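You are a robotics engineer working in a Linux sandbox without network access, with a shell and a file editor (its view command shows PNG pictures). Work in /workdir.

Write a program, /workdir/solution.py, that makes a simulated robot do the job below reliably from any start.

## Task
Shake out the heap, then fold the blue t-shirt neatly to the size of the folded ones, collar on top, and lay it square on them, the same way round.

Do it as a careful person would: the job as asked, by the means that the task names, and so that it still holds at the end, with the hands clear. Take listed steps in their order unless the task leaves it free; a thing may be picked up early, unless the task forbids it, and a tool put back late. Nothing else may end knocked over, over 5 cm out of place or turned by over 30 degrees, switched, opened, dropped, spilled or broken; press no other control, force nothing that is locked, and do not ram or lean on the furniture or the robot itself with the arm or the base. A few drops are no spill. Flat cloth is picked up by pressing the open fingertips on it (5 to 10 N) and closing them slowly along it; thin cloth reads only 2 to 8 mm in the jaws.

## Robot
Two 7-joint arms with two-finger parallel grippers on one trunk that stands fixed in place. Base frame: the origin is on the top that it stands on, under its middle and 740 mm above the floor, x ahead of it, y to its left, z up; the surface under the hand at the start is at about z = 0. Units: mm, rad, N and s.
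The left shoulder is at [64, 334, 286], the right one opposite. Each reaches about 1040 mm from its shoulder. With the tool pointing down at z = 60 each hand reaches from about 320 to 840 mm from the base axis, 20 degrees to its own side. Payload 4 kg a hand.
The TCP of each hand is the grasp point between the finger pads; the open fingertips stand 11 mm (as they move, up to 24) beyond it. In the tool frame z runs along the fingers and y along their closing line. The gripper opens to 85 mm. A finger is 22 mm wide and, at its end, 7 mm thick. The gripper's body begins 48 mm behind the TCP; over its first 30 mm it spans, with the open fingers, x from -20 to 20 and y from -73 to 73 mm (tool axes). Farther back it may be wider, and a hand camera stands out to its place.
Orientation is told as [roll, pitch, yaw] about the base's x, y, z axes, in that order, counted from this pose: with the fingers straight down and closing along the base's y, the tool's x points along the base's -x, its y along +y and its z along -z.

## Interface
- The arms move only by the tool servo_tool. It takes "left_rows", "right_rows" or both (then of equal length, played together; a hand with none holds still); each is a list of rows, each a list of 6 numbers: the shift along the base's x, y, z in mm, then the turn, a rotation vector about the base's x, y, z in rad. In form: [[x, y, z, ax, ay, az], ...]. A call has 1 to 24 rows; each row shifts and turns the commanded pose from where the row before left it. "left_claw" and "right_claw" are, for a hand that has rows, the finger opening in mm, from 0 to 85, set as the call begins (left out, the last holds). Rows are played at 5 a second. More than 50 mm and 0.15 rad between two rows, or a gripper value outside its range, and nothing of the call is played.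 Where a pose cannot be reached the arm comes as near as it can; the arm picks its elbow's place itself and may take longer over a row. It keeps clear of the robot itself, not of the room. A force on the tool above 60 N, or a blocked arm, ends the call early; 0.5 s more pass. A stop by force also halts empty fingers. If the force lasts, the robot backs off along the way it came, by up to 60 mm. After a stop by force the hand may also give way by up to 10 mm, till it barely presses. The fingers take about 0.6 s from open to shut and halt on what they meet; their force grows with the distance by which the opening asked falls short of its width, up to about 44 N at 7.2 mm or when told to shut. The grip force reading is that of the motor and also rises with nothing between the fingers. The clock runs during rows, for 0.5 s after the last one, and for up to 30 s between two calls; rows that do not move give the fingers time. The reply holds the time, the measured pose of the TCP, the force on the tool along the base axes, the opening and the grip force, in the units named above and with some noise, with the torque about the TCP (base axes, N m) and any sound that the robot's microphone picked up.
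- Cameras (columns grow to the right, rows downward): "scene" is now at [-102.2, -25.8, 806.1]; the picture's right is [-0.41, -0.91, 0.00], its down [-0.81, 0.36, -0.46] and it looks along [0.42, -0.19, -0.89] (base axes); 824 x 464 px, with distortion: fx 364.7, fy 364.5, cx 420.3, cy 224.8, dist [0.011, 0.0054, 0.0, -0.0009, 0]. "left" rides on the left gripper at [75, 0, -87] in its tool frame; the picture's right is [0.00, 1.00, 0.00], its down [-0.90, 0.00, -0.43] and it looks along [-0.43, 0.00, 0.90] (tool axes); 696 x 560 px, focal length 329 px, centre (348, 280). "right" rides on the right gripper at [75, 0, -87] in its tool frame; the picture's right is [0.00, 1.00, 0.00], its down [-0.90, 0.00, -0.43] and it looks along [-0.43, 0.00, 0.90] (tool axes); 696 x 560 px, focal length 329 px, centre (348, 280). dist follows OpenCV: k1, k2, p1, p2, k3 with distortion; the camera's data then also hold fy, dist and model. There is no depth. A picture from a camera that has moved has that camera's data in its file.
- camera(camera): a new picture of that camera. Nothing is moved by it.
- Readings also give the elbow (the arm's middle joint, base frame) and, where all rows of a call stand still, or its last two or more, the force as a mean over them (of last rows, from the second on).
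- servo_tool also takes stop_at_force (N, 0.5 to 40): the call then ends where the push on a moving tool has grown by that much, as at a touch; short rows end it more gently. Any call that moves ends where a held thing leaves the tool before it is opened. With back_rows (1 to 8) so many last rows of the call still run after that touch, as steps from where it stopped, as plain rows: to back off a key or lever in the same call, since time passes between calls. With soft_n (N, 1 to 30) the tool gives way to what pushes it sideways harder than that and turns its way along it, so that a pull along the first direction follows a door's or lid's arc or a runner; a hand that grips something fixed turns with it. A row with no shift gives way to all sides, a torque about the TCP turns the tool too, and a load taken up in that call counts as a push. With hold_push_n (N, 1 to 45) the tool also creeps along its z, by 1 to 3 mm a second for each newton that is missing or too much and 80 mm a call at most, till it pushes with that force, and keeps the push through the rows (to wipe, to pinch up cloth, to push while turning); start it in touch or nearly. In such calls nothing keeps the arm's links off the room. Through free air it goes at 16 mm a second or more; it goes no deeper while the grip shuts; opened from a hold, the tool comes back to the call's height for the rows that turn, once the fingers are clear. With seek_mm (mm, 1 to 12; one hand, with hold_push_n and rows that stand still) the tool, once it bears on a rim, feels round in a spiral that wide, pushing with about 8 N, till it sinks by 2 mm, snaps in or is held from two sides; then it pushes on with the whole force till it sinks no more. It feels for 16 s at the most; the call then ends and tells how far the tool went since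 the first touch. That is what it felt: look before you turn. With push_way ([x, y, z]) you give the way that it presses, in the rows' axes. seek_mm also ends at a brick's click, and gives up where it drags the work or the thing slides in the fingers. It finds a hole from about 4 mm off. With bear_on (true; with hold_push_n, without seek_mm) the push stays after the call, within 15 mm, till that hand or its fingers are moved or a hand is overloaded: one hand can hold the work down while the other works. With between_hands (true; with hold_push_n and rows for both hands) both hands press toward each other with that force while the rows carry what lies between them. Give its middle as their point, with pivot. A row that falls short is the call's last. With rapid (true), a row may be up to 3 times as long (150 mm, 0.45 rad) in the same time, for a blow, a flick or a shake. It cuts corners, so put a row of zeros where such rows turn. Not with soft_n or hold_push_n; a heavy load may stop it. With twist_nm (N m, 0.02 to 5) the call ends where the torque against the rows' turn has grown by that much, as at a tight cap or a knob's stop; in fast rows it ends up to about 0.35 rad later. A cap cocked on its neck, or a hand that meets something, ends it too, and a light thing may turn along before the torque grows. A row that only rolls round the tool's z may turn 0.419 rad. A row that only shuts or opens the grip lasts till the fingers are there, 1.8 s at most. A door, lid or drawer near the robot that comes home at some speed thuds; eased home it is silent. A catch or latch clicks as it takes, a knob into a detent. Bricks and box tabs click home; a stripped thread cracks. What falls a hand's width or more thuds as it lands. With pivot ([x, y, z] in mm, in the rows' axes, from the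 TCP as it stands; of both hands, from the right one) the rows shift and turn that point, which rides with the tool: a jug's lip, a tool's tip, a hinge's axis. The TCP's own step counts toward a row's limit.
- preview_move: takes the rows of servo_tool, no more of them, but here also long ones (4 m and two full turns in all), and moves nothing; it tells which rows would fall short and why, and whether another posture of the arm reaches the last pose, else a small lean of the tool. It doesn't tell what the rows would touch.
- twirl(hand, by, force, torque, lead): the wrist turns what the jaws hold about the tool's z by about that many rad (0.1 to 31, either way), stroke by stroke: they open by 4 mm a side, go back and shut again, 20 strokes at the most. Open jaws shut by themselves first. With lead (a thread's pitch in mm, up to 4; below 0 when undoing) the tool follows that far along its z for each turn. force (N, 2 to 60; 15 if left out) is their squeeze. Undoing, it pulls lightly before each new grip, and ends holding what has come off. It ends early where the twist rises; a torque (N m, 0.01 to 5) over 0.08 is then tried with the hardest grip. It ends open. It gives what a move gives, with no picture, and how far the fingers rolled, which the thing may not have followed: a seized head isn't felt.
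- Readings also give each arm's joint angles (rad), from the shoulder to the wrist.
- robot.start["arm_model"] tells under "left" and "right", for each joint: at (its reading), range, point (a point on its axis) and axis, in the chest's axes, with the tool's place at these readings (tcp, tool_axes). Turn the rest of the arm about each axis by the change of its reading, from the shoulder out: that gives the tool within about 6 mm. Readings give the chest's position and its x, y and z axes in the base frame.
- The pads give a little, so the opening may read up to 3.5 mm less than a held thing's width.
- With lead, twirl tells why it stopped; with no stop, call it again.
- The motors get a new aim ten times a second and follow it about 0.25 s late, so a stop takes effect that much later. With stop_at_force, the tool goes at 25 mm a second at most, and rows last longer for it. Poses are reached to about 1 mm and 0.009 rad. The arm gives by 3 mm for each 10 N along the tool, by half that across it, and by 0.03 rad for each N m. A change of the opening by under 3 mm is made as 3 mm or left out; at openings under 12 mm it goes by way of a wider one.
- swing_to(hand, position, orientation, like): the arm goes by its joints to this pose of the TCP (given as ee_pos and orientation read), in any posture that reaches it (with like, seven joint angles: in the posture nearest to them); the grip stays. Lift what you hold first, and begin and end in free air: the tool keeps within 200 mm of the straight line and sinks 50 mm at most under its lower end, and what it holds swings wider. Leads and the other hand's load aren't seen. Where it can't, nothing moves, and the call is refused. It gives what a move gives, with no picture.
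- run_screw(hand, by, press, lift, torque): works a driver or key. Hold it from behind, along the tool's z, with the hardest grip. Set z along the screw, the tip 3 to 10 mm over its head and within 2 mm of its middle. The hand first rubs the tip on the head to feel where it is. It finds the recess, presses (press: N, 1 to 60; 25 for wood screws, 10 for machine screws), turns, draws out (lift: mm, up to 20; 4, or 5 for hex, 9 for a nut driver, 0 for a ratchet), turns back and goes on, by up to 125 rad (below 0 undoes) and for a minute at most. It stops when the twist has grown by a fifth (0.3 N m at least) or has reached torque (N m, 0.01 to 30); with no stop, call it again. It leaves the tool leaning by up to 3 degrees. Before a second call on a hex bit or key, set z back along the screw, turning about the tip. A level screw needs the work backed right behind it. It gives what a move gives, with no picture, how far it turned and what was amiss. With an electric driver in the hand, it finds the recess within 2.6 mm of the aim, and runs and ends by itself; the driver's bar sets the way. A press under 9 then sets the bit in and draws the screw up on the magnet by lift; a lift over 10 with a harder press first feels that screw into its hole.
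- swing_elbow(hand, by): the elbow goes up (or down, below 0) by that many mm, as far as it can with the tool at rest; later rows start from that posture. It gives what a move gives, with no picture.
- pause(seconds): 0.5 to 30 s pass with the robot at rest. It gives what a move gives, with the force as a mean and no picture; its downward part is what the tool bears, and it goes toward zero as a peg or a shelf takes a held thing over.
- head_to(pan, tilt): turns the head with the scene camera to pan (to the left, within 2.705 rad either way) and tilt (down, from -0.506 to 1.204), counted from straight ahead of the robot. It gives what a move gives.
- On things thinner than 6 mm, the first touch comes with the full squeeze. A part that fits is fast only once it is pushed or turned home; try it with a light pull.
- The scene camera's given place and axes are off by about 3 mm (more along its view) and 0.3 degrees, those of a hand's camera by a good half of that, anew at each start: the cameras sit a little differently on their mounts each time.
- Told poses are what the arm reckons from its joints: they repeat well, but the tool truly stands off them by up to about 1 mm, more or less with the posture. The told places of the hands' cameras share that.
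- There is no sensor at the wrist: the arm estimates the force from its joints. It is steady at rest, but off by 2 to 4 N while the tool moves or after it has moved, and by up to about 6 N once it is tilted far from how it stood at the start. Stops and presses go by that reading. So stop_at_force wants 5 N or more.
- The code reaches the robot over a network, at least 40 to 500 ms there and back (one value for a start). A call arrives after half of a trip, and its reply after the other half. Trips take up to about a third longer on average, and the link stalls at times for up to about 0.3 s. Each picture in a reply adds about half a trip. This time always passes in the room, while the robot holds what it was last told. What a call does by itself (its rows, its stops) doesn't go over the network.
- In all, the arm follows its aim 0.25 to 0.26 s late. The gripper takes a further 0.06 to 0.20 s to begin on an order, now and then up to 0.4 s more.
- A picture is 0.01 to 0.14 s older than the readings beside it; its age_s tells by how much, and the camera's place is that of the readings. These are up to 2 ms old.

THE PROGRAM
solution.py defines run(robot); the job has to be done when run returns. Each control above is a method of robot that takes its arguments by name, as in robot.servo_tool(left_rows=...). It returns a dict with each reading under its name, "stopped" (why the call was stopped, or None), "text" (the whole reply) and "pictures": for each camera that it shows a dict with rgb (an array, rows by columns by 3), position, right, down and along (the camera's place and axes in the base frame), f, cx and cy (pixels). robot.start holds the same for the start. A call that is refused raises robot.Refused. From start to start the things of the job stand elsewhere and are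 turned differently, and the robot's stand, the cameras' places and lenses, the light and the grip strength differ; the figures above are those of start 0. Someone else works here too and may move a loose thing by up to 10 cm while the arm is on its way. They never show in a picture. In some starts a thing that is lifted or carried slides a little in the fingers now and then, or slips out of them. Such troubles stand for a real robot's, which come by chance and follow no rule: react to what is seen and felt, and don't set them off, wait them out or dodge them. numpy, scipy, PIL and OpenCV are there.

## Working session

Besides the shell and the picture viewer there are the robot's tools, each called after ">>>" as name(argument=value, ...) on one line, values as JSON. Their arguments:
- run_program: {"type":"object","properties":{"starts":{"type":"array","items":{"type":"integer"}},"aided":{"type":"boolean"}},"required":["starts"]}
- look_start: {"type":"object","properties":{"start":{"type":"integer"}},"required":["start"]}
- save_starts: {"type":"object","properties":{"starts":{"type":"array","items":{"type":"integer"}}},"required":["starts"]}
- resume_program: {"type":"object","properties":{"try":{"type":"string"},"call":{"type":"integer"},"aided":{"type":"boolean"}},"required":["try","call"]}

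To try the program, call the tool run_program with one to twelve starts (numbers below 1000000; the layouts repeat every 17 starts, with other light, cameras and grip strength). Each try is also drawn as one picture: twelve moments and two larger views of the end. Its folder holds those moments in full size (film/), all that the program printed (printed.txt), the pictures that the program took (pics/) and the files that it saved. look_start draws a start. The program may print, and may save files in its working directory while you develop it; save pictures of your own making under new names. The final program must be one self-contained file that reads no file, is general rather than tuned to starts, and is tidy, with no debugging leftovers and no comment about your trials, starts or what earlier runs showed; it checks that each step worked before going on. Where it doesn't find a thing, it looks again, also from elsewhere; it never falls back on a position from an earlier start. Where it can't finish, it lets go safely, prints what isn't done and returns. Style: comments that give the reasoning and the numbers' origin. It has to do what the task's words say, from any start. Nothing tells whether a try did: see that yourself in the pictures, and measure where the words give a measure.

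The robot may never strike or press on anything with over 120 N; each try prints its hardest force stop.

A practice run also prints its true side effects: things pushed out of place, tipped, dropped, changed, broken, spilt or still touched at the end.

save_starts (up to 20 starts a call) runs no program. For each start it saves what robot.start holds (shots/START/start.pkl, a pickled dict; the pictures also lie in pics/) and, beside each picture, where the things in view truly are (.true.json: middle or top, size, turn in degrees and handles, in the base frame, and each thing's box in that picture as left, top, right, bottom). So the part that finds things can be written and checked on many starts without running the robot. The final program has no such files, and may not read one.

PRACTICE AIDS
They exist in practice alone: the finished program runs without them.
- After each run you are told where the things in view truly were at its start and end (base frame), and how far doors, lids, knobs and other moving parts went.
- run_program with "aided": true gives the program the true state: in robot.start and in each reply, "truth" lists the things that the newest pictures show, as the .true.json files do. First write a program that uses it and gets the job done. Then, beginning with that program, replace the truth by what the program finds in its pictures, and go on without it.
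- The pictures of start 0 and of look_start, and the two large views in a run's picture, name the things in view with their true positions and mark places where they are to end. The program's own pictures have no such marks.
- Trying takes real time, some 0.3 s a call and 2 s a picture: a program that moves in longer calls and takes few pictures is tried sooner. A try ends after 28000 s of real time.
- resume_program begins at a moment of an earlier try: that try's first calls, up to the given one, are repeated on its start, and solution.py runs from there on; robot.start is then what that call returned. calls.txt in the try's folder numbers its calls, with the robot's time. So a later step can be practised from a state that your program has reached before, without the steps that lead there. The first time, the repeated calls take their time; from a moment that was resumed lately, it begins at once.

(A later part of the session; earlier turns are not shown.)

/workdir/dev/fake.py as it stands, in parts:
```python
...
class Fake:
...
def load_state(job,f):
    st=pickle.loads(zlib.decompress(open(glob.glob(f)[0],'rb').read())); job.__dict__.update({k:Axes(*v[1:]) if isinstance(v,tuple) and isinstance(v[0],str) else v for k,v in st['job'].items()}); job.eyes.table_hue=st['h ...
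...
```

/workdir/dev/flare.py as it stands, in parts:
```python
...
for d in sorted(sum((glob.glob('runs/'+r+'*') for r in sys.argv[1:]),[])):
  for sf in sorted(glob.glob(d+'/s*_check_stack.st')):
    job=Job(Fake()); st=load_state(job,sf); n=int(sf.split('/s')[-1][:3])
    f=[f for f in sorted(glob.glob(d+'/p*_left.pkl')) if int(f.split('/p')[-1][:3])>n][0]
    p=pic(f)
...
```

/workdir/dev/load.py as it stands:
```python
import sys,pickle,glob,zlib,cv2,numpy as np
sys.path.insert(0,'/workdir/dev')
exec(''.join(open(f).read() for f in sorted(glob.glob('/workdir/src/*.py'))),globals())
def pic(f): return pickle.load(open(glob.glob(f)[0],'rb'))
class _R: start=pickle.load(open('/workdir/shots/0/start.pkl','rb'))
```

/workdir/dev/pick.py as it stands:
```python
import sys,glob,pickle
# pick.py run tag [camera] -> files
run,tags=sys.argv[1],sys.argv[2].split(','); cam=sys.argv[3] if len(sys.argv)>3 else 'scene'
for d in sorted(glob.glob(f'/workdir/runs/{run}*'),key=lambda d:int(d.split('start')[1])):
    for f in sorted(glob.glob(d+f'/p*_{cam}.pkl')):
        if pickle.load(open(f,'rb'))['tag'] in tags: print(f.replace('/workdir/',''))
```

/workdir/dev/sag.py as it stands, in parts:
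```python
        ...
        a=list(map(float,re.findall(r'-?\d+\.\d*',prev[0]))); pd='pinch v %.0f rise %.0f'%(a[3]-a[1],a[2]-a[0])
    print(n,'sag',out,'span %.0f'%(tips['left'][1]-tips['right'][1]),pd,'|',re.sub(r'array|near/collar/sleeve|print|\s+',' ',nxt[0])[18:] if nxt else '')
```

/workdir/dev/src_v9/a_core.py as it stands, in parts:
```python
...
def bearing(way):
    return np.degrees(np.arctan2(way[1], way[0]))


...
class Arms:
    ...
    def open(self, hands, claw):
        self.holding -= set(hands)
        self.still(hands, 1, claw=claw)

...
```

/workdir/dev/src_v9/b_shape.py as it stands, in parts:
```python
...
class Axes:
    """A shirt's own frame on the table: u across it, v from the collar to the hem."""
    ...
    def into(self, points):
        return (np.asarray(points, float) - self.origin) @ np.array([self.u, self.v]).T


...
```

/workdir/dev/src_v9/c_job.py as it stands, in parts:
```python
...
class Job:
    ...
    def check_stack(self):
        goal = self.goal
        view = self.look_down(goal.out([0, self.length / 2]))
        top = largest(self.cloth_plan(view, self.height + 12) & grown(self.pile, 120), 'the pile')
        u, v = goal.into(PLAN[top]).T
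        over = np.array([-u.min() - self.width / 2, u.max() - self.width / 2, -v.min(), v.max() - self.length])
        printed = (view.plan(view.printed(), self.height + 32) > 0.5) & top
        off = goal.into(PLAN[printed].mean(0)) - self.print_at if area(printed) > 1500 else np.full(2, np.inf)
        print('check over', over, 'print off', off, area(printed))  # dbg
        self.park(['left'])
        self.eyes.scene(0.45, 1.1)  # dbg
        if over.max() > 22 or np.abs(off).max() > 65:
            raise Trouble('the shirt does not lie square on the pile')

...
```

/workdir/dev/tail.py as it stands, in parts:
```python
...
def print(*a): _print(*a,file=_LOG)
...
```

```bash
cd /workdir && cat dev/seq.py dev/seq2.py dev/res.sh dev/hang.py; python3 dev/hang.py 037
```

```text
import sys,glob,pickle,cv2,numpy as np,subprocess,os
# seq.py run_startN ... : last hanging view, lay, and turned-over state for each lay
rows=[]
for r in sys.argv[1:]:
    d=glob.glob('runs/'+r+'*')[0]
    fs=sorted(glob.glob(d+'/p*_scene.pkl')); P=[pickle.load(open(f,'rb')) for f in fs]
    cols=[]
    for i,(f,p) in enumerate(zip(fs,P)):
        if p['tag']=='lay_side':
            h=P[i-1]; im=cv2.cvtColor(h['rgb'],cv2.COLOR_RGB2BGR)[40:420,230:630]
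            im=np.clip(im*(110/np.median(im)),0,255).astype(np.uint8); im=cv2.resize(im,(280,266))
            cv2.putText(im,r[-2:]+' '+f[-13:-10],(2,14),0,0.5,(0,255,255),1)
            tiles=[im]
            nxt=[k for k in range(i+1,len(P)) if P[k]['tag']=='take_near_side'][:1]
            for g in [f]+[fs[k] for k in nxt if k-i<3]:
                subprocess.run(['python3','dev/top.py','/tmp/t.png','1','2',g],env=dict(os.environ,BOX='100,620,-430,130',Z='3',GAIN='1.5')); tiles.append(cv2.resize(cv2.imread('/tmp/t.png'),(280,260)))
            if len(tiles)<3: tiles.append(np.zeros_like(tiles[1]))
            cols.append(np.vstack(tiles))
    rows.append(np.hstack(cols))
cv2.imwrite('/tmp/a.png',np.hstack(rows))
import sys,glob,pickle,cv2,numpy as np,subprocess,os
# seq2.py run_startN:k ... : state before the pinch, first hanging view and lay for lay number k
cols=[]
for a in sys.argv[1:]:
    r,k=a.split(':'); d=glob.glob('runs/'+r+'*')[0]
    fs=sorted(glob.glob(d+'/p*_scene.pkl')); P=[pickle.load(open(f,'rb')) for f in fs]
    i=[i for i,p in enumerate(P) if p['tag']=='lay_side'][int(k)]
    j=i-1
    while P[j-1]['tag']=='hold_side': j-=1
    im=cv2.cvtColor(P[j]['rgb'],cv2.COLOR_RGB2BGR)[130:340,320:580]
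    im=np.clip(im*(90/np.median(im)),0,255).astype(np.uint8); im=cv2.resize(im,(390,315),interpolation=cv2.INTER_CUBIC)
    cv2.putText(im,a,(2,14),0,0.5,(0,255,255),1)
    tiles=[]
    for g in (fs[j-1],fs[i]):
        subprocess.run(['python3','dev/top.py','/tmp/t.png','1','1.4',g],env=dict(os.environ,BOX='120,620,-420,126',Z='3',GAIN='1.4')); t=cv2.imread('/tmp/t.png')
        if g==fs[j-1]:
            for h in('left','right'):
                x,y,_=P[j]['hands'][h][0]
            st=[s for s in sorted(glob.glob(d+'/s*_hold_side.st')) if int(s.split('/s')[-1][:3])<=int(fs[j][-13:-10])][-1]
            import zlib; aim=pickle.loads(zlib.decompress(open(st,'rb').read()))['aim']
            for h in aim: cv2.circle(t,(int((126-aim[h][0][1])/1.4),int((620-aim[h][0][0])/1.4)),4,(0,0,255),-1)
        tiles.append(cv2.resize(t,(390,357)))
    cols.append(np.vstack([tiles[0],im,tiles[1]]))
cv2.imwrite('/tmp/a.png',np.hstack(cols))
#!/bin/bash
# res.sh run... : flat lay, strip, package and result of runs
k=0
for r in "$@"; do
d=$(ls -d runs/$r*); k=$((k+1))
python3 - $d $k <<'P'
import sys,glob,pickle,os,subprocess,cv2,numpy as np
d,k=sys.argv[1:]
def tagged(cam,tag): return [f for f in sorted(glob.glob(d+f'/p*_{cam}.pkl')) if pickle.load(open(f,'rb'))['tag']==tag]
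ims=[]
def top(f,box,z):
    subprocess.run(['python3','dev/top.py','/tmp/t.png','1','1.1',f],env=dict(os.environ,BOX=box,Z=str(z),GAIN='1.5')); ims.append(cv2.imread('/tmp/t.png'))
s=tagged('scene','pull_straight'); 
if s: top(s[-1],'180,580,-440,120',3)
s=tagged('left','fold_half')
if s: top(s[-1],'200,600,-440,120',10)
s=tagged('left','take_folded')
if s: top(s[-1],'200,600,-220,140',14)
s=tagged('left','check_stack')
if s:
    c=[a for a in pickle.load(open(s[-1],'rb'))['alltruth'] or [] if a['name'].startswith('folded')]
    c=c[0]['centre'] if c else pickle.load(open(s[-1],'rb'))['position']
    top(s[-1],'%d,%d,%d,%d'%(c[0]-200,c[0]+200,c[1]-180,c[1]+180),52)
h=min(i.shape[0] for i in ims); cv2.imwrite(f'/tmp/row{k}.png',np.hstack([i[:h] for i in ims]))
P
done
python3 - $k <<'P'
import sys,cv2,numpy as np
ims=[cv2.imread(f'/tmp/row{i+1}.png') for i in range(int(sys.argv[1]))]; w=max(i.shape[1] for i in ims)
cv2.imwrite('/tmp/a.png',np.vstack([np.pad(i,((0,0),(0,w-i.shape[1]),(0,0))) for i in ims]))
P
exec(open('dev/fake.py').read())
import glob,re,sys
rows=[]
for d in sorted(sum((glob.glob('runs/'+r+'*') for r in sys.argv[1:]),[]),key=lambda d:(d[:8],int(d.split('start')[1]))):
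  log=open(d+'/log.txt').read().split('\n')
  P={int(f.split('/p')[-1][:3]):f for f in glob.glob(d+'/p*_scene.pkl')}
  k=0
  for sf in sorted(glob.glob(d+'/s*_lay_side.st')):
    n=int(sf.split('/s')[-1][:3]); p=pic(P[max(k for k in P if k<=n)]); job=Job(Fake()); st=load_state(job,sf)
    i=[j for j,l in enumerate(log) if l.startswith('== lay_side @%d'%n)][0]
    nx=[l for l in log[i:] if l.startswith('laid')]
    if not nx or p['tag']!='hold_side': continue
    v=list(map(float,re.findall(r'-?\d+\.\d*',nx[0])))
    prev=[j for j in range(i) if log[j].startswith(('== take_near_side','== take_sleeve','== lay_side'))][-1]
    k=0 if 'sleeve' in log[prev] else k+1
    R=st['aim']['right'][0]; L=st['aim']['left'][0]
    C=np.array(p['truth']['own_corners']); hem=C[:2][np.argsort(C[:2,2])]; sl=C[2:][np.argsort(C[2:,2])]
    op=[l for l in log[:i] if l.startswith('      l ') or l.startswith('      r ')][-2:]
    op=[float(l.split(' op ')[1].split()[0]) for l in op]
    f=lambda a:'%4.0f %4.0f %4.0f'%tuple(a)
    print('%s %d %s span %3.0f rise %3.0f op %.1f %.1f|hemlow %s|hemtop %s|N %s|tiplow %s|tiptop %s| ang %5.1f miss %2.0f %2.0f %2.0f uL %3.0f'%(d[5:].replace('_start',' '),k,'F' if v[3]>1500 else 'B',(L-R)[1],(L-R)[2],*op,f(hem[0]-R),f(hem[1]-R),f(np.array(p['truth']['neck'])-L),f(sl[0]-L),f(sl[1]-L),v[2],v[4],v[5],v[6],v[7]))
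037 85 0 F span 350 rise  49 op 3.0 1.1|hemlow  -17  -47 -265|hemtop  -11  -29   42|N   -2   51 -204|tiplow   40  -60 -452|tiptop  -31  -15  -49| ang  -0.2 miss 13 11  0 uL 170
037 85 1 B span 338 rise  49 op 3.0 2.7|hemlow   14  -16 -309|hemtop   -2  -13    1|N   -8   82 -222|tiplow   19   -7 -469|tiptop   -9  -29  -19| ang  -0.3 miss  9 11  0 uL 193
037 86 0 B span 350 rise  49 op 2.0 2.3|hemlow   -1  -42 -261|hemtop   -4  -28   14|N  -30   47 -216|tiplow   47  -47 -460|tiptop  -40    0  -46| ang   9.3 miss  1 50  0 uL 192
037 86 1 F span 369 rise  49 op 2.0 2.7|hemlow  -46   -8 -330|hemtop    1   -5  -16|N   21   41 -249|tiplow   35  -64 -494|tiptop  -14    0  -19| ang   0.9 miss  5 16 23 uL 211
037 86 2 B span 360 rise  49 op 3.1 3.5|hemlow  -15    1 -305|hemtop   -1  -13    0|N  -22   70 -203|tiplow   40    1 -452|tiptop  -16   -8  -44| ang  -4.8 miss  2  7  6 uL 166
037 88 0 B span 350 rise  49 op 2.5 2.5|hemlow   14  -16 -281|hemtop   -4  -31   11|N    3   50 -226|tiplow   26  -66 -477|tiptop  -21   -3  -42| ang -18.5 miss 31  9  0 uL  87
037 88 1 F span 330 rise  49 op 2.8 3.7|hemlow   33  -26 -307|hemtop  -21   11  -24|N  -17   65 -204|tiplow   20  -52 -458|tiptop  -29   -5  -30| ang   2.4 miss  7 49  3 uL 187
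037 88 2 B span 361 rise  49 op 3.1 2.5|hemlow   -3   10 -331|hemtop    0   -8  -15|N  -25   75 -229|tiplow   29   -2 -484|tiptop    3  -21  -11| ang  -4.1 miss  4  5  5 uL 192
037 90 0 F span 350 rise  49 op 3.3 1.9|hemlow   37  -52 -259|hemtop   -5  -28   17|N  -12   62 -195|tiplow   18  -53 -451|tiptop  -42  -18  -22| ang  10.9 miss  4 16  0 uL 196
037 90 1 B span 368 rise  49 op 2.2 2.2|hemlow  -23  -12 -313|hemtop   -6   -6  -19|N   22   45 -265|tiplow   27  -74 -501|tiptop   -1    0   -6| ang   0.1 miss  7  9  7 uL 205
037 91 0 B span 350 rise  49 op 3.1 1.2|hemlow    7  -37 -237|hemtop  -16  -20   67|N  -24   53 -211|tiplow   30  -55 -461|tiptop  -15   -4  -56| ang  11.3 miss 11 40  0 uL 190
037 91 1 F span 374 rise  49 op 1.9 4.3|hemlow  -59  -11 -290|hemtop   -1   -6  -33|N   12   50 -242|tiplow   29  -91 -487|tiptop  -27    2   -7| ang   5.7 miss  4  7  0 uL 200
037 91 2 B span 321 rise  49 op 2.9 4.0|hemlow   21  -35 -256|hemtop   -7  -39  -20|N  -31   67 -218|tiplow   36  -19 -455|tiptop  -23  -21  -29| ang   4.2 miss  2 14  5 uL 188
037 91 3 F span 358 rise  49 op 3.1 4.0|hemlow  -22  -29 -282|hemtop   -2   -1  -32|N   10   56 -231|tiplow   24  -72 -475|tiptop  -10    1  -17| ang   5.9 miss  5  6  0 uL 194
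037 91 4 B span 350 rise  49 op 3.6 4.0|hemlow   12   -7 -247|hemtop   -4  -30   -5|N    3   57 -232|tiplow   25  -58 -461|tiptop  -23   -8  -26| ang  -1.8 miss  4 23  0 uL 158
037 91 5 B span 350 rise  49 op 3.6 4.0|hemlow    8  -16 -246|hemtop   -3  -31   -5|N   -5   58 -231|tiplow   -2  -72 -475|tiptop  -23  -14  -24| ang  -1.2 miss  2 25  0 uL 161
037 92 0 F span 350 rise  49 op 1.9 1.9|hemlow   -7  -24   20|hemtop   -7  361   55|N   -2 -189 -457|tiplow  -31   -7 -399|tiptop   46 -373 -365| ang   1.6 miss 138 125  0 uL  76
037 92 0 B span 350 rise  49 op 1.9 2.2|hemlow   40  -11 -229|hemtop   -6  -19   19|N  -26   58 -207|tiplow   14  -47 -465|tiptop  -30    9  -37| ang  18.3 miss  8 77 15 uL 207
037 92 1 F span 366 rise  49 op 3.0 2.2|hemlow  -11  -45 -335|hemtop  -15  -10  -25|N   13   25 -270|tiplow    1 -111 -503|tiptop   -4    4   -9| ang   4.7 miss  2  7 31 uL 218
037 93 0 B span 350 rise  49 op 3.6 2.4|hemlow   38  -39 -258|hemtop   -7  -37   25|N  -14   44 -223|tiplow   40  -64 -468|tiptop   -6   -8  -41| ang  10.6 miss 11 42  0 uL 201
037 93 1 F span 375 rise  49 op 2.8 2.0|hemlow  -17  -23 -343|hemtop    0  -12   -5|N   -4   65 -237|tiplow   16  -50 -492|tiptop  -20    4  -24| ang  -0.5 miss  4  9  0 uL 210
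037 93 2 B span 369 rise  49 op 3.2 3.6|hemlow    2   -7 -325|hemtop   -1  -10   -8|N  -34   79 -223|tiplow   26  -11 -484|tiptop   -8  -21  -14| ang   0.3 miss  2  7  0 uL 203
037 94 0 F span 350 rise  49 op 2.4 1.9|hemlow    2   24 -222|hemtop   -9  -26   31|N  -27   50 -192|tiplow   38  -66 -445|tiptop  -30    1  -54| ang   8.7 miss 61 111  0 uL  87
037 94 0 B span 350 rise  49 op 2.9 2.4|hemlow   40  -37 -247|hemtop   -6  -15   13|N  -24   49 -211|tiplow   32  -55 -453|tiptop  -27   -4  -58| ang   7.9 miss 21 45 13 uL 193
037 94 1 F span 334 rise  49 op 2.9 3.1|hemlow   16   -3 -263|hemtop   -4  -15  -43|N  -16   44 -246|tiplow   45 -111 -479|tiptop  -10   -2  -20| ang  -3.6 miss  9 39  0 uL 154
037 94 2 B span 328 rise  49 op 2.9 4.3|hemlow   -5   11 -247|hemtop   -7  -29  -37|N  -50   54 -189|tiplow   20  -36 -443|tiptop  -10  -38  -36| ang -11.8 miss  9 37  0 uL 106
037 95 0 B span 374 rise  49 op 1.2 2.4|hemlow   25  -62 -243|hemtop   -3  -28    4|N    7   31 -228|tiplow   19  -98 -470|tiptop  -22    2  -74| ang   4.3 miss 19 35  0 uL 158
037 95 1 F span 339 rise  49 op 1.9 4.0|hemlow   10  -49 -320|hemtop    6  -41  -23|N  -14   55 -232|tiplow   38  -56 -490|tiptop  -32    1  -19| ang   0.5 miss  2  8 22 uL 199
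037 95 2 B span 350 rise  49 op 3.6 4.0|hemlow  -14  -25 -302|hemtop   -2  -24   -1|N   -3   71 -223|tiplow   32  -30 -474|tiptop  -15   -0  -37| ang  -2.0 miss 11 11  0 uL 177
037 96 0 F span 350 rise  49 op 3.2 2.3|hemlow   15   41 -224|hemtop  -12  -28   15|N  -13   30 -224|tiplow   25 -107 -468|tiptop  -19   -8  -52| ang  -1.7 miss 108 140  0 uL  56
037 96 0 F span 350 rise  49 op 3.2 2.9|hemlow  -23  -28 -257|hemtop   -5  -21   19|N  -33   42 -205|tiplow   44  -45 -463|tiptop  -24   -5  -37| ang  15.9 miss  4 41 23 uL 216
```

```bash
cd /workdir && python3 dev/seq2.py 037_start92:0 037_start94:0 037_start96:0 037_start88:0
```

```text
(no output)
```

View /tmp/a.png

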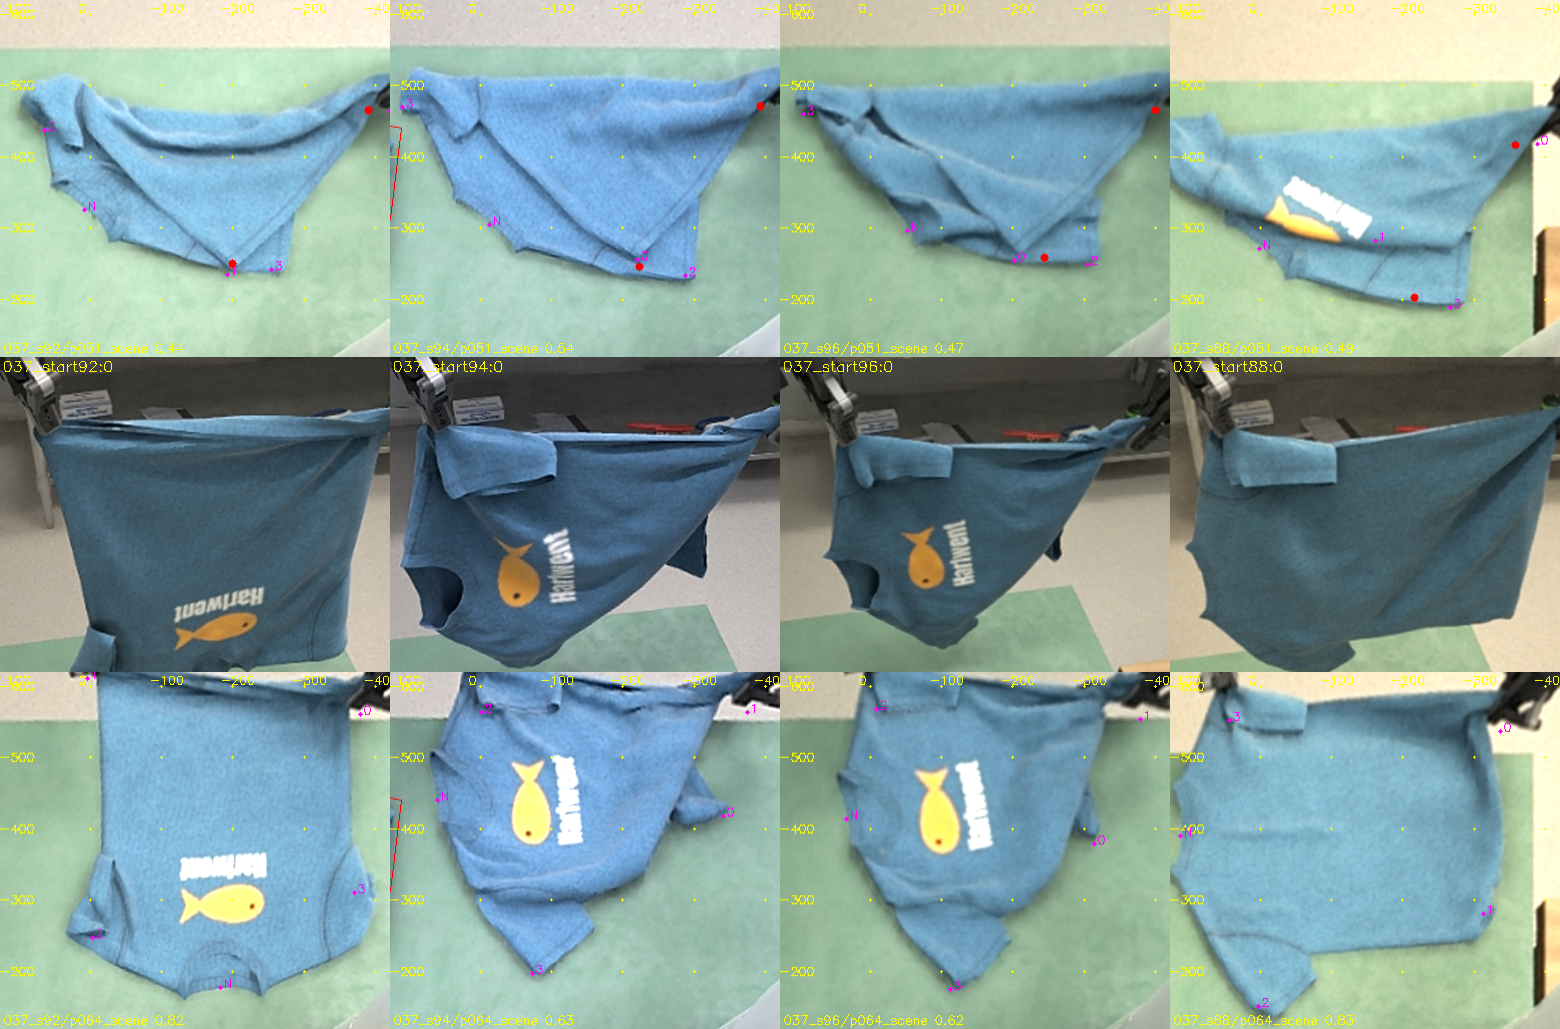

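```bash
cd /workdir && dev/res.sh 037_start85 037_start86 037_start88 && cp /tmp/a.png /tmp/b.png && dev/res.sh 037_start90 037_start93 037_start95
```

```text
(no output)
```

View /tmp/b.png

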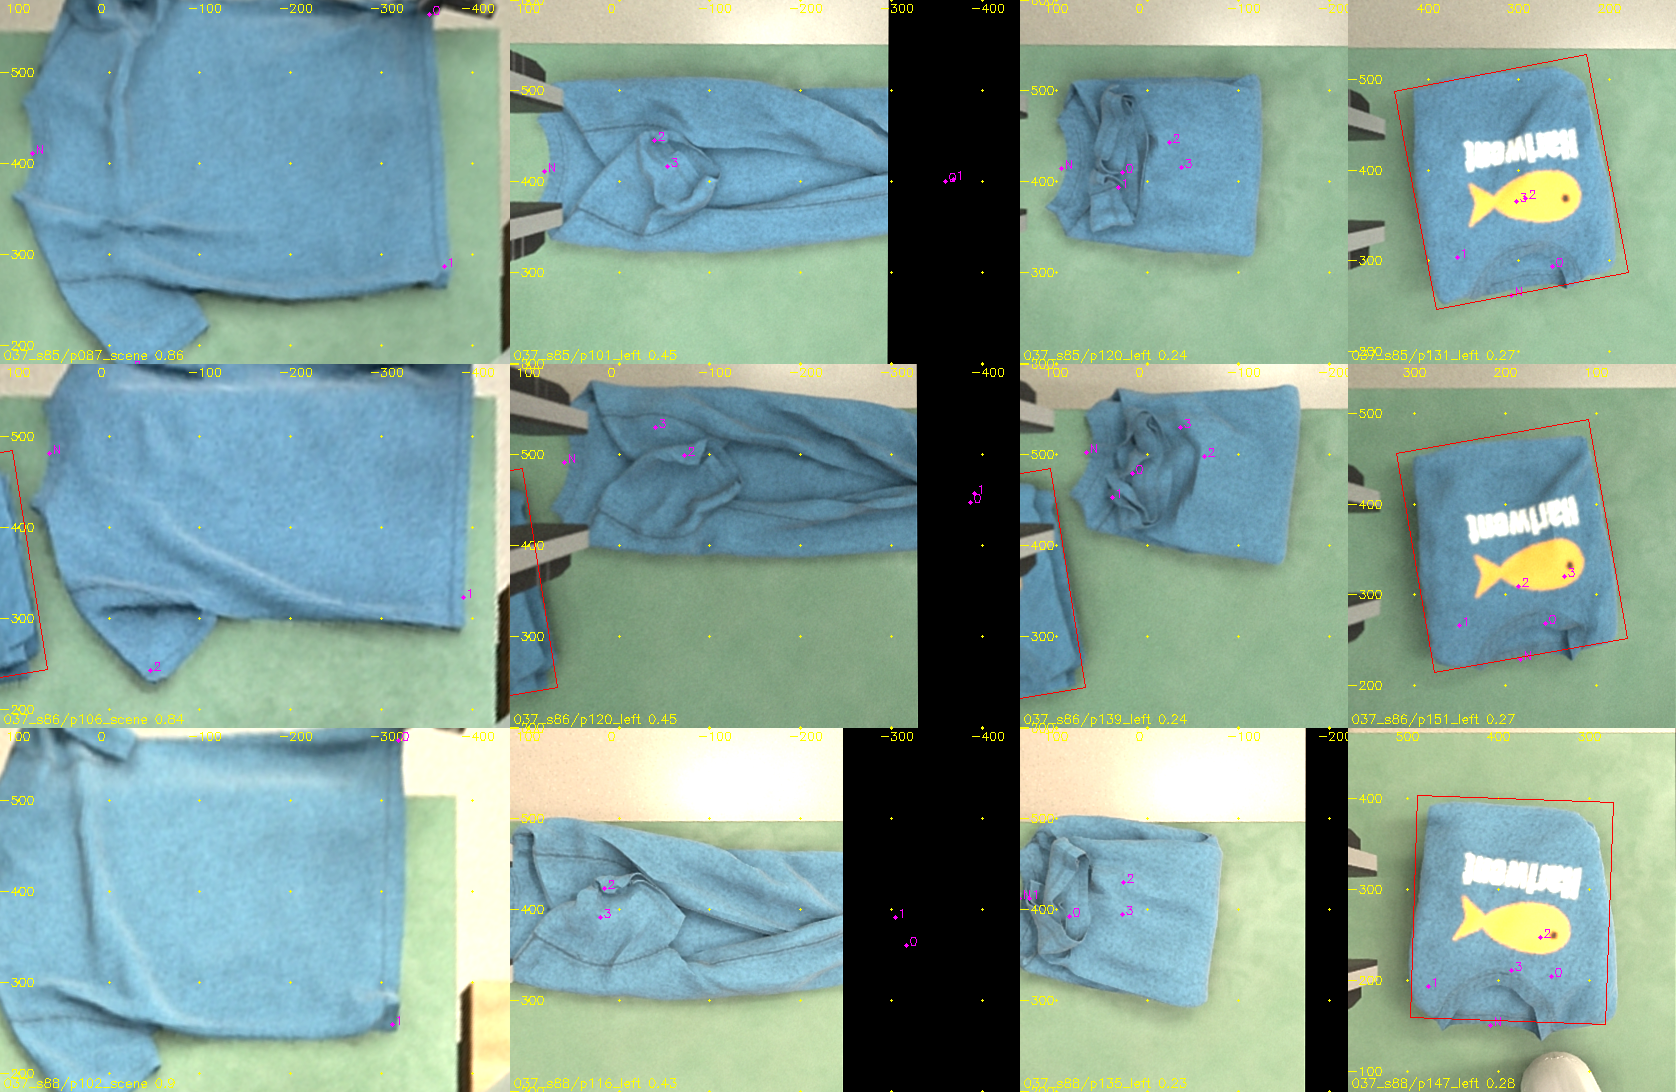

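View /tmp/a.png

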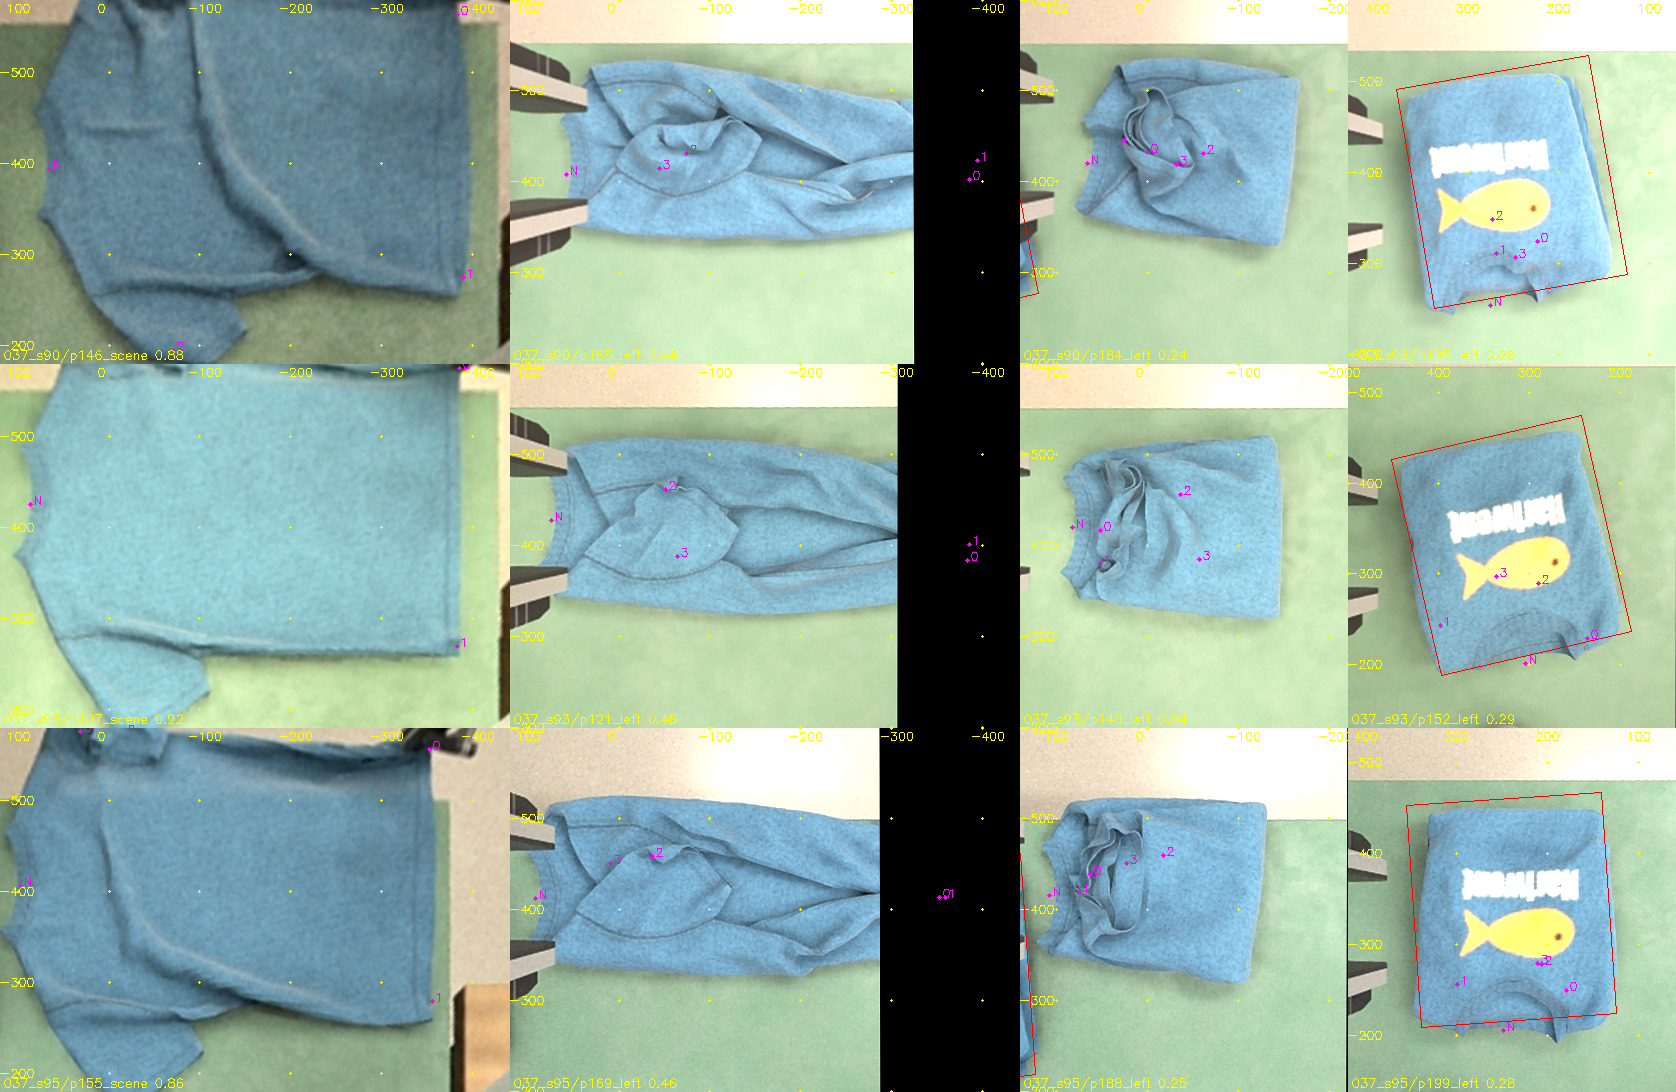

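```bash
cd /workdir && cat > dev/endfit.py <<'E'
exec(open('dev/fake.py').read())
import re,sys
for d in sorted(sum((glob.glob('runs/'+r+'*') for r in sys.argv[1:]),[])):
    log=open(d+'/log.txt').read()
    if 'check over' not in log: continue
    f=[f for f in sorted(glob.glob(d+'/p*_left.pkl')) if pic(f)['tag']=='check_stack'][-1]
    p=pic(f); job=Job(Fake()); st=load_state(job,sorted(glob.glob(d+'/s*_check_stack.st'))[-1])
    piles=[a for a in p['alltruth'] if a['name'].startswith('folded')]
    t=p['truth']
    tf=log[log.rindex('== take_folded'):]
    m=re.search(r'outline v (\S+) (\S+)',tf); L=float(m[2])-float(m[1])
    near=np.array(re.search(r'near \[(.*?)\]',tf)[1].split(),float); far=np.array(re.search(r'far  \[(.*?)\]',tf)[1].split(),float)
    g=job.goal
    c=g.into(piles[0]['centre'][:2])-[0,job.length/2] if piles else None
    print(d[5:],'pkg L %.0f W %.0f'%(L,(far-near).max()),'goal %.0f x %.0f'%(job.width,job.length),'pile c',c,'neck',g.into(t['neck'][:2]),t['neck'][2],'mid',g.into(t['centre'][:2])-[0,job.length/2],'top',t['top_z'],re.search(r'check over.*',tf)[0][6:60])
E
python3 dev/endfit.py 027 028 029 033 037; python3 - <<'E'
import pickle,glob
p=pickle.load(open(sorted(glob.glob('/workdir/runs/037_start95/p*_left.pkl'))[-1],'rb'))
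for a in p['alltruth']: print(a)
E
```

```text
027_start35 pkg L 241 W 204 goal 214 x 243 pile c [0.8 4.5] neck [3.8 3.9] 37.0 mid [-4.5 -0.4] top 84.0 over [14.9 21.1  6.5  4.4] print off [-18.7 -22.9] 768
027_start39 pkg L 238 W 225 goal 214 x 242 pile c [0.5 5. ] neck [-10.7  11.1] 44.0 mid [2.  8.3] top 82.0 over [ 3.  15.6 -2.  11.6] print off [-17.4  -9.7] 752
027_start40 pkg L 229 W 213 goal 213 x 242 pile c [-2.5  2.2] neck [3.4 9.2] 43.0 mid [ 1.  10.6] top 76.0 over [ 2.4 13.7 -4.5  9.5] print off [-5.2 -3.9] 7372.
027_start44 pkg L 239 W 214 goal 214 x 242 pile c [2.2 1.8] neck [5.1 0.8] 43.0 mid [-13.3   9. ] top 76.0 over [28.7 -2.1  9.5  7.5] print off [-11.3 -14.9] 830
027_start45 pkg L 242 W 242 goal 214 x 241 pile c [2.2 5.5] neck [13.   8.8] 42.0 mid [ 6.6 10.1] top 79.0 over [15.7 27.9  1.4  2.7] print off [-11.8 -20.1] 783
028_start46 pkg L 241 W 189 goal 214 x 242 pile c [1.  2.4] neck [-8.5 -5. ] 34.0 mid [-1.   0.3] top 81.0 over [12.1 -6.3 14.   0.5] print off [ -5.5 -22.9] 813
028_start47 pkg L 232 W 186 goal 212 x 240 pile c [ 3. 12.] neck [15. 11.] 41.0 mid [-1.  5.] top 83.0 over [-8. 12.  6.  0.] print off [-19.6 -50.2] 4652.0
028_start53 pkg L 232 W 186 goal 214 x 241 pile c [2.1 8.4] neck [-9.4  3.6] 44.0 mid [ 1.9 -3.6] top 82.0 over [10.7  7.4  6.7  2.9] print off [-21.5 -33.4] 450
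028_start54 pkg L 245 W 198 goal 210 x 242 pile c [ 1. -1.] neck [16. -5.] 39.0 mid [-3.  8.] top 81.0 over [14. -0. 14. 10.] print off [  2.6 -21.8] 8204.0
028_start58 pkg L 240 W 200 goal 214 x 241 pile c [2.1 2.8] neck [5.6 7.1] 42.0 mid [0.7 1. ] top 80.0 over [4.3 9.1 3.1 2.9] print off [ -7.9 -23.3] 8448.0
028_start59 pkg L 231 W 189 goal 214 x 243 pile c [0.4 6.6] neck [-2.3 18.4] 48.0 mid [ 5.7 10.8] top 85.0 over [-6.7  0.6 -3.3  7.5] print off [ -0.6 -12.3] 810
029_start63 pkg L 238 W 204 goal 213 x 242 pile c [0.  7.5] neck [-21.9  15.6] 49.0 mid [-8.1 11.2] top 78.0 over [20.5  2.4 -1.6  6.6] print off [-9.8 -1.5] 8012.
029_start64 pkg L 227 W 184 goal 212 x 242 pile c [2. 6.] neck [14. 12.] 43.0 mid [4. 3.] top 81.0 over [ 0. 12.  2.  2.] print off [  1.  -16.4] 8312.0
029_start65 pkg L 241 W 192 goal 210 x 244 pile c [-3. -1.] neck [-14.   7.] 43.0 mid [-2.  8.] top 81.0 over [16.  2.  4.  6.] print off [-11.2 -13. ] 8008.0
029_start67 pkg L 247 W 208 goal 239 x 261 pile c [16.3 -8.5] neck [19.8 11.4] 43.0 mid [-7.6 11. ] top 78.0 over [20.4 10.7  1.4  4.7] print off [-20.9 -12.7] 815
029_start68 pkg L 229 W 174 goal 212 x 240 pile c [-2.6  2.7] neck [9.8 2.3] 42.0 mid [3.3 3.7] top 84.0 over [-1.  15.2  7.8  2.2] print off [ -8.7 -23.4] 815
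029_start69 pkg L 235 W 178 goal 216 x 245 pile c [-1.9 15.9] neck [ 3.  23.9] 43.0 mid [-2.9 15.8] top 79.0 over [  0.6  -6.6 -12.8  14. ] print off [  1.  -14.2]
029_start70 pkg L 244 W 198 goal 214 x 243 pile c [-3.1  1.8] neck [-2.2  8.6] 43.0 mid [ 1.1 13.5] top 83.0 over [ 0.2 -2.2  0.8 11.8] print off [-1.3 -8.1] 7848.
033_start75 pkg L 222 W 202 goal 215 x 243 pile c [2.1 5.4] neck [12.8  8. ] 42.0 mid [-1.3  4.1] top 80.0 over [ 7.8 -2.   5.3 -1.2] print off [ -8.4 -28.3] 854
033_start79 pkg L 240 W 203 goal 214 x 241 pile c [0.6 1.7] neck [4.1 3.4] 42.0 mid [-1.   5.8] top 87.0 over [17.3  8.6  2.7  7.9] print off [ -5.7 -18.3] 807
033_start82 pkg L 254 W 196 goal 212 x 242 pile c [1.4 4.4] neck [ 9.9 -6.6] 27.0 mid [1.4 4.4] top 84.0 over [-0.8 -3.5 10.9  2.8] print off [  1.9 -32.3] 834
037_start85 pkg L 234 W 194 goal 216 x 241 pile c [0.6 4.4] neck [18.2  1.2] 41.0 mid [3.5 4.8] top 84.0 over [-1.4  0.3 -0.3  9.9] print off [ -8.1 -28. ] 848
037_start86 pkg L 248 W 194 goal 214 x 241 pile c [-0.4  5.1] neck [7.4 0.6] 34.0 mid [-0.4  5.1] top 81.0 over [ 0.8 -0.6  6.5  5.3] print off [-10.2 -32.9] 809
037_start88 pkg L 236 W 192 goal 212 x 242 pile c [-0.  5.] neck [23. -1.] 34.0 mid [-1.  4.] top 79.0 over [10.  8. 14.  4.] print off [  2.6 -23.6] 8288.0
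037_start90 pkg L 236 W 193 goal 214 x 241 pile c [-1.6  9.7] neck [45.3  0.8] 20.0 mid [10.6  3.8] top 84.0 over [-7.4 10.3  2.8 10.7] print off [ 25. -25.] 8428.
037_start93 pkg L 239 W 202 goal 215 x 242 pile c [-0.   5.3] neck [10.6 -3.3] 34.0 mid [6.5 3.5] top 80.0 over [-2.   9.4  8.2  5. ] print off [  7.6 -28.6] 820
037_start95 pkg L 245 W 196 goal 214 x 240 pile c [3.1 6.7] neck [17.3 -5.9] 31.0 mid [0.2 3.5] top 81.0 over [ 3.2  9.4 19.3  1.1] print off [  0.6 -30.3] 810
{'name': 'blue t-shirt', 'centre': [335.0, 236.0, 56.0], 'corners': [[439.0, 142.0, 62.0], [441.0, 330.0, 64.0], [222.0, 354.0, 42.0], [218.0, 143.0, 52.0]], 'top_z': 81.0, 'own_corners': [[249.0, 179.0, 43.0], [256.0, 298.0, 44.0], [278.0, 206.0, 50.0], [279.0, 211.0, 68.0]], 'lies_open': 0.28, 'neck': [205.0, 248.0, 31.0]}
{'name': 'folded blue t-shirt', 'centre': [338.0, 239.0, 31.0], 'size': [215.0, 244.0, 21.0], 'yaw': 94.0, 'tilt': 0, 'foot_top_z': [21.0, 41.0]}
{'name': 'folded blue t-shirt', 'centre': [326.0, 232.0, 10.0], 'size': [215.0, 244.0, 21.0], 'yaw': 92.0, 'tilt': 0, 'foot_top_z': [-2.0, 22.0]}
```

```bash
cd /workdir && cat > dev/strip.py <<'E'
exec(open('dev/fake.py').read())
import re,sys
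for d in sorted(sum((glob.glob('runs/'+r+'*') for r in sys.argv[1:]),[])):
    log=open(d+'/log.txt').read()
    for sf in sorted(glob.glob(d+'/s*_fold_half.st')):
        n=int(sf.split('/s')[-1][:3]); job=Job(Fake()); st=load_state(job,sf); ax=Axes(*st['args'][0][1:])
        P={int(f.split('/p')[-1][:3]):f for f in glob.glob(d+'/p*_scene.pkl')}
        after=pic(P[min(k for k in P if k>n)])['truth']
        tags={k:pic(P[k])['tag'] for k in sorted(P) if n-30<k<n}
        mid=pic(P[max(k for k in tags if tags[k]=='take_near_side')])['truth']; flat=pic(P[max(k for k in tags if tags[k]=='pull_straight')])['truth']
        tf=log[log.index('== fold_half @%d'%n):]
        near=np.array(re.search(r'near \[(.*?)\]',tf)[1].split(),float); far=np.array(re.search(r'far  \[(.*?)\]',tf)[1].split(),float)
        f=lambda t:'%4.0f %3.0f'%tuple(ax.into(t['neck'][:2]))
        lo=np.argsort([ax.into(c[:2])[0] for c in flat['own_corners'][:2]])[0]
        print(d[5:].replace('_start',' '),'neck flat',f(flat),'| far folded',f(mid),'| both',f(after),'| near hem',ax.into(flat['own_corners'][lo][:2]).round(),'near',near[[1,5,10,15,20]],'far',far[[1,5,10,15,20]])
E
python3 dev/strip.py 028 029 033 037
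```

```text
028 46 neck flat  -11   6 | far folded  -12   9 | both   -7  11 | near hem [-156.  466.] near [-100. -105.  -99.  -87.  -69.] far [90. 81. 79. 79. 79.]
028 47 neck flat  -12  16 | far folded  -17  14 | both  -11  18 | near hem [-134.  469.] near [-98. -96. -86. -78. -63.] far [92. 78. 72. 81. 85.]
028 53 neck flat   -3  10 | far folded   -6   7 | both   -5  12 | near hem [-149.  474.] near [-106. -112. -100.  -74.  -70.] far [84. 76. 74. 70. 64.]
028 54 neck flat  -36   8 | far folded  -37   8 | both  -25  10 | near hem [-152.  469.] near [-105. -111. -102.  -93.  -80.] far [87. 85. 82. 81. 78.]
028 55 neck flat    2   5 | far folded   -2   3 | both   -9  12 | near hem [-153.  475.] near [-109. -105.  -93.  -62.  -56.] far [83. 79. 81. 78. 72.]
028 58 neck flat  -11   8 | far folded   -9   5 | both    2  13 | near hem [-153.  477.] near [-94. -91. -80. -72. -61.] far [105.  99.  92.  87.  79.]
028 59 neck flat   -2  10 | far folded  -11   7 | both  -12  10 | near hem [-159.  474.] near [-107.  -91.  -79.  -72.  -63.] far [86. 89. 87. 86. 85.]
029 63 neck flat    2  13 | far folded    3  16 | both    9  21 | near hem [-146.  475.] near [ -87.  -97. -106. -104.  -91.] far [91. 93. 92. 84. 75.]
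029 64 neck flat   -6  12 | far folded   -7  14 | both    2  17 | near hem [-154.  471.] near [-78. -84. -86. -85. -81.] far [84. 90. 92. 87. 79.]
029 65 neck flat   17  12 | far folded   13  13 | both   19  15 | near hem [-145.  475.] near [-86. -92. -97. -98. -88.] far [88. 89. 93. 88. 80.]
029 67 neck flat   -9   9 | far folded  -15   8 | both   -8   8 | near hem [-139.  468.] near [ -78.  -92.  -97. -102.  -97.] far [88. 94. 97. 94. 91.]
029 68 neck flat  -10  11 | far folded  -20   7 | both  -15   9 | near hem [-135.  473.] near [-80. -77. -71. -72. -70.] far [88. 97. 93. 88. 82.]
029 69 neck flat  -15  10 | far folded  -15  13 | both   -6  15 | near hem [-150.  467.] near [-82. -85. -85. -84. -73.] far [90. 89. 87. 82. 83.]
029 70 neck flat   -1   5 | far folded   -4   5 | both    7   6 | near hem [-155.  469.] near [-78. -84. -88. -90. -83.] far [92. 94. 96. 90. 81.]
033 75 neck flat   -8  13 | far folded   -8  16 | both   -5  22 | near hem [-148.  472.] near [-82. -95. -98. -96. -85.] far [90. 91. 94. 82. 79.]
033 79 neck flat   -0   7 | far folded   -1  11 | both   -3  14 | near hem [-141.  474.] near [ -96. -102. -106. -101.  -90.] far [86. 94. 91. 76. 60.]
033 82 neck flat   -6   9 | far folded   -1  12 | both    0  14 | near hem [-132.  471.] near [-82. -89. -93. -93. -78.] far [90. 99. 93. 75. 70.]
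037 85 neck flat   -6  21 | far folded  -10  20 | both   -6  23 | near hem [-133.  474.] near [ -96. -102. -103.  -93.  -80.] far [88. 92. 91. 79. 80.]
037 86 neck flat   -6   9 | far folded   -5   9 | both    4  13 | near hem [-137.  472.] near [-88. -87. -87. -79. -68.] far [79. 82. 90. 86. 76.]
037 88 neck flat   -6   8 | far folded   -5  13 | both    0  16 | near hem [-143.  467.] near [-82. -93. -97. -87. -68.] far [100.  95.  85.  69.  68.]
037 90 neck flat  -29  11 | far folded  -20  15 | both  -15  19 | near hem [-147.  467.] near [-83. -89. -91. -88. -66.] far [109. 111.  90.  74.  64.]
037 93 neck flat    2   7 | far folded    4  12 | both    5  19 | near hem [-154.  476.] near [ -85.  -95. -105.  -99.  -87.] far [85. 93. 89. 77. 69.]
037 95 neck flat  -22  17 | far folded  -18  21 | both  -16  23 | near hem [-139.  474.] near [-84. -92. -93. -75. -69.] far [92. 98. 91. 83. 77.]
```

```bash
cd /workdir && cat > dev/skew.py <<'E'
exec(open('dev/fake.py').read())
import re,sys
R=[]
for d in sorted(sum((glob.glob('runs/'+r+'*') for r in sys.argv[1:]),[])):
    log=open(d+'/log.txt').read()
    if 'check over' not in log: continue
    fs=sorted(glob.glob(d+'/p*_left.pkl')); tags=[pic(f)['tag'] for f in fs]
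    end=pic([f for f,t in zip(fs,tags) if t=='check_stack'][-1])['truth']; before=pic([f for f,t in zip(fs,tags) if t=='take_folded'][-1])['truth']
    job=Job(Fake()); st=load_state(job,sorted(glob.glob(d+'/s*_stack.st'))[-2]); g=job.goal
    L,Rr=st['aim']['left'][0][:2],st['aim']['right'][0][:2]; ax=Axes(*st['args'][0][1:])
    grip=Axes((L+Rr)/2,np.radians(bearing(Rr-L)))
    f=lambda t:np.r_[t['neck'][:2]]
    pn=grip.into(before['neck'][:2]); pc=grip.into(before['centre'][:2])
    fn=g.into(end['neck'][:2])-[0,job.length-17]; fc=g.into(end['centre'][:2])-[0,job.length-17]
    cs=g.into(np.array(end['corners'])[:,:2]); cs=cs[np.lexsort((cs[:,0],cs[:,1]>120))]
    print(d[5:].replace('_start',' '),'skew %5.1f'%np.degrees(grip.angle-ax.angle),'span %.0f'%np.linalg.norm(L-Rr),'neck',(pn*[-1,1]).round(),'->',fn.round(),'centre',(pc*[-1,1]).round(),'->',fc.round(),'corners',cs.round().astype(int).tolist())
    R.append([-pn[0],fn[0],pn[1],fn[1]])
R=np.array(R); print(np.polyfit(R[:,0],R[:,1],1),np.std(R[:,1]),np.std(R[:,1]-R[:,0]),np.mean(R[:,1]-R[:,0]),'| v',np.mean(R[:,3]-R[:,2]),np.std(R[:,3]),np.std(R[:,3]-R[:,2]))
E
python3 dev/skew.py 029 033 037; diff dev/src_v7/c_job.py src/c_job.py | grep -n -A3 -B3 "last"
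```

```text
029 63 skew  -6.0 span 151 neck [  -3. -204.] -> [ -22. -209.] centre [  2. -86.] -> [ -8. -93.] corners [[-124, 32], [109, 32], [-94, 240], [93, 235]]
029 64 skew  -2.9 span 126 neck [   8. -201.] -> [  14. -213.] centre [  3. -88.] -> [   4. -101.] corners [[-94, 17], [81, 6], [-84, 231], [90, 231]]
029 65 skew  -7.0 span 137 neck [  -4. -206.] -> [ -14. -220.] centre [  9. -84.] -> [ -2. -97.] corners [[-111, 8], [88, 25], [-83, 237], [91, 234]]
029 67 skew  -4.4 span 153 neck [  13. -218.] -> [  20. -232.] centre [  1. -92.] -> [  -8. -102.] corners [[-122, 33], [92, 18], [-102, 245], [91, 259]]
029 68 skew   2.1 span 118 neck [  19. -201.] -> [  10. -221.] centre [ -2. -87.] -> [  3. -99.] corners [[-90, 17], [112, 15], [-82, 229], [88, 227]]
029 69 skew  -3.8 span 122 neck [  10. -204.] -> [   3. -204.] centre [ -0. -88.] -> [ -3. -90.] corners [[-105, 32], [80, 15], [-86, 248], [86, 243]]
029 70 skew  -5.3 span 143 neck [  12. -214.] -> [  -2. -217.] centre [  7. -88.] -> [  1. -91.] corners [[-104, 25], [80, 13], [-91, 241], [92, 240]]
033 75 skew   0.9 span 146 neck [  -1. -195.] -> [  13. -218.] centre [ -5. -84.] -> [  -1. -100.] corners [[-103, 15], [103, 17], [-99, 227], [88, 237]]
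033 79 skew   1.0 span 145 neck [  14. -215.] -> [   4. -221.] centre [ -1. -90.] -> [ -1. -98.] corners [[-110, 33], [104, 18], [-89, 233], [96, 227]]
033 82 skew  -8.2 span 142 neck [  24. -223.] -> [  10. -232.] centre [  8. -91.] -> [   1. -100.] corners [[-93, -1], [97, 2], [-83, 237], [89, 232]]
037 85 skew  -2.7 span 136 neck [  10. -202.] -> [  18. -223.] centre [  4. -86.] -> [  4. -99.] corners [[-92, 10], [100, 5], [-82, 229], [91, 233]]
037 86 skew  -3.9 span 130 neck [  -5. -214.] -> [   7. -224.] centre [ -3. -90.] -> [ -0. -99.] corners [[-97, 11], [105, 11], [-93, 231], [93, 234]]
037 88 skew  -2.6 span 140 neck [  -5. -201.] -> [  23. -226.] centre [ -7. -85.] -> [  -1. -100.] corners [[-109, 13], [109, 25], [-72, 233], [86, 238]]
037 90 skew  -2.8 span 134 neck [  29. -208.] -> [  45. -224.] centre [  5. -82.] -> [  11. -100.] corners [[-91, 9], [118, 3], [-78, 225], [93, 237]]
037 93 skew   2.7 span 141 neck [  -4. -213.] -> [  11. -228.] centre [ -0. -86.] -> [   6. -100.] corners [[-93, 10], [109, 2], [-92, 229], [97, 239]]
037 95 skew  -5.7 span 141 neck [  30. -213.] -> [  17. -229.] centre [ -0. -91.] -> [  0. -99.] corners [[-88, 3], [123, 15], [-98, 224], [90, 233]]
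[0.6 4.2] 14.774501789381665 13.723551290458198 0.591706088312983 | v -13.119804768283025 7.557801422480593 6.9601525560973
56-224c226
57-<         return found and side < 0 and area(shirt) > 68000
58----
59:>         return found and arms.last['left_opening'] < 3.95, side < 0 and area(shirt) > 68000
60-234c236
61-<     def hold_side(self, span):
62----
--
186----
187->         self.measure_pile(shirt)
188-400c406
189:<         first, last = max(-18, (175 - goal.origin[0]) / goal.v[0]), self.length - HOLD - 2
190----
191:>         first, last = max(-18, (175 - goal.origin[0]) / goal.v[0]), self.length - HOLD - 5
```

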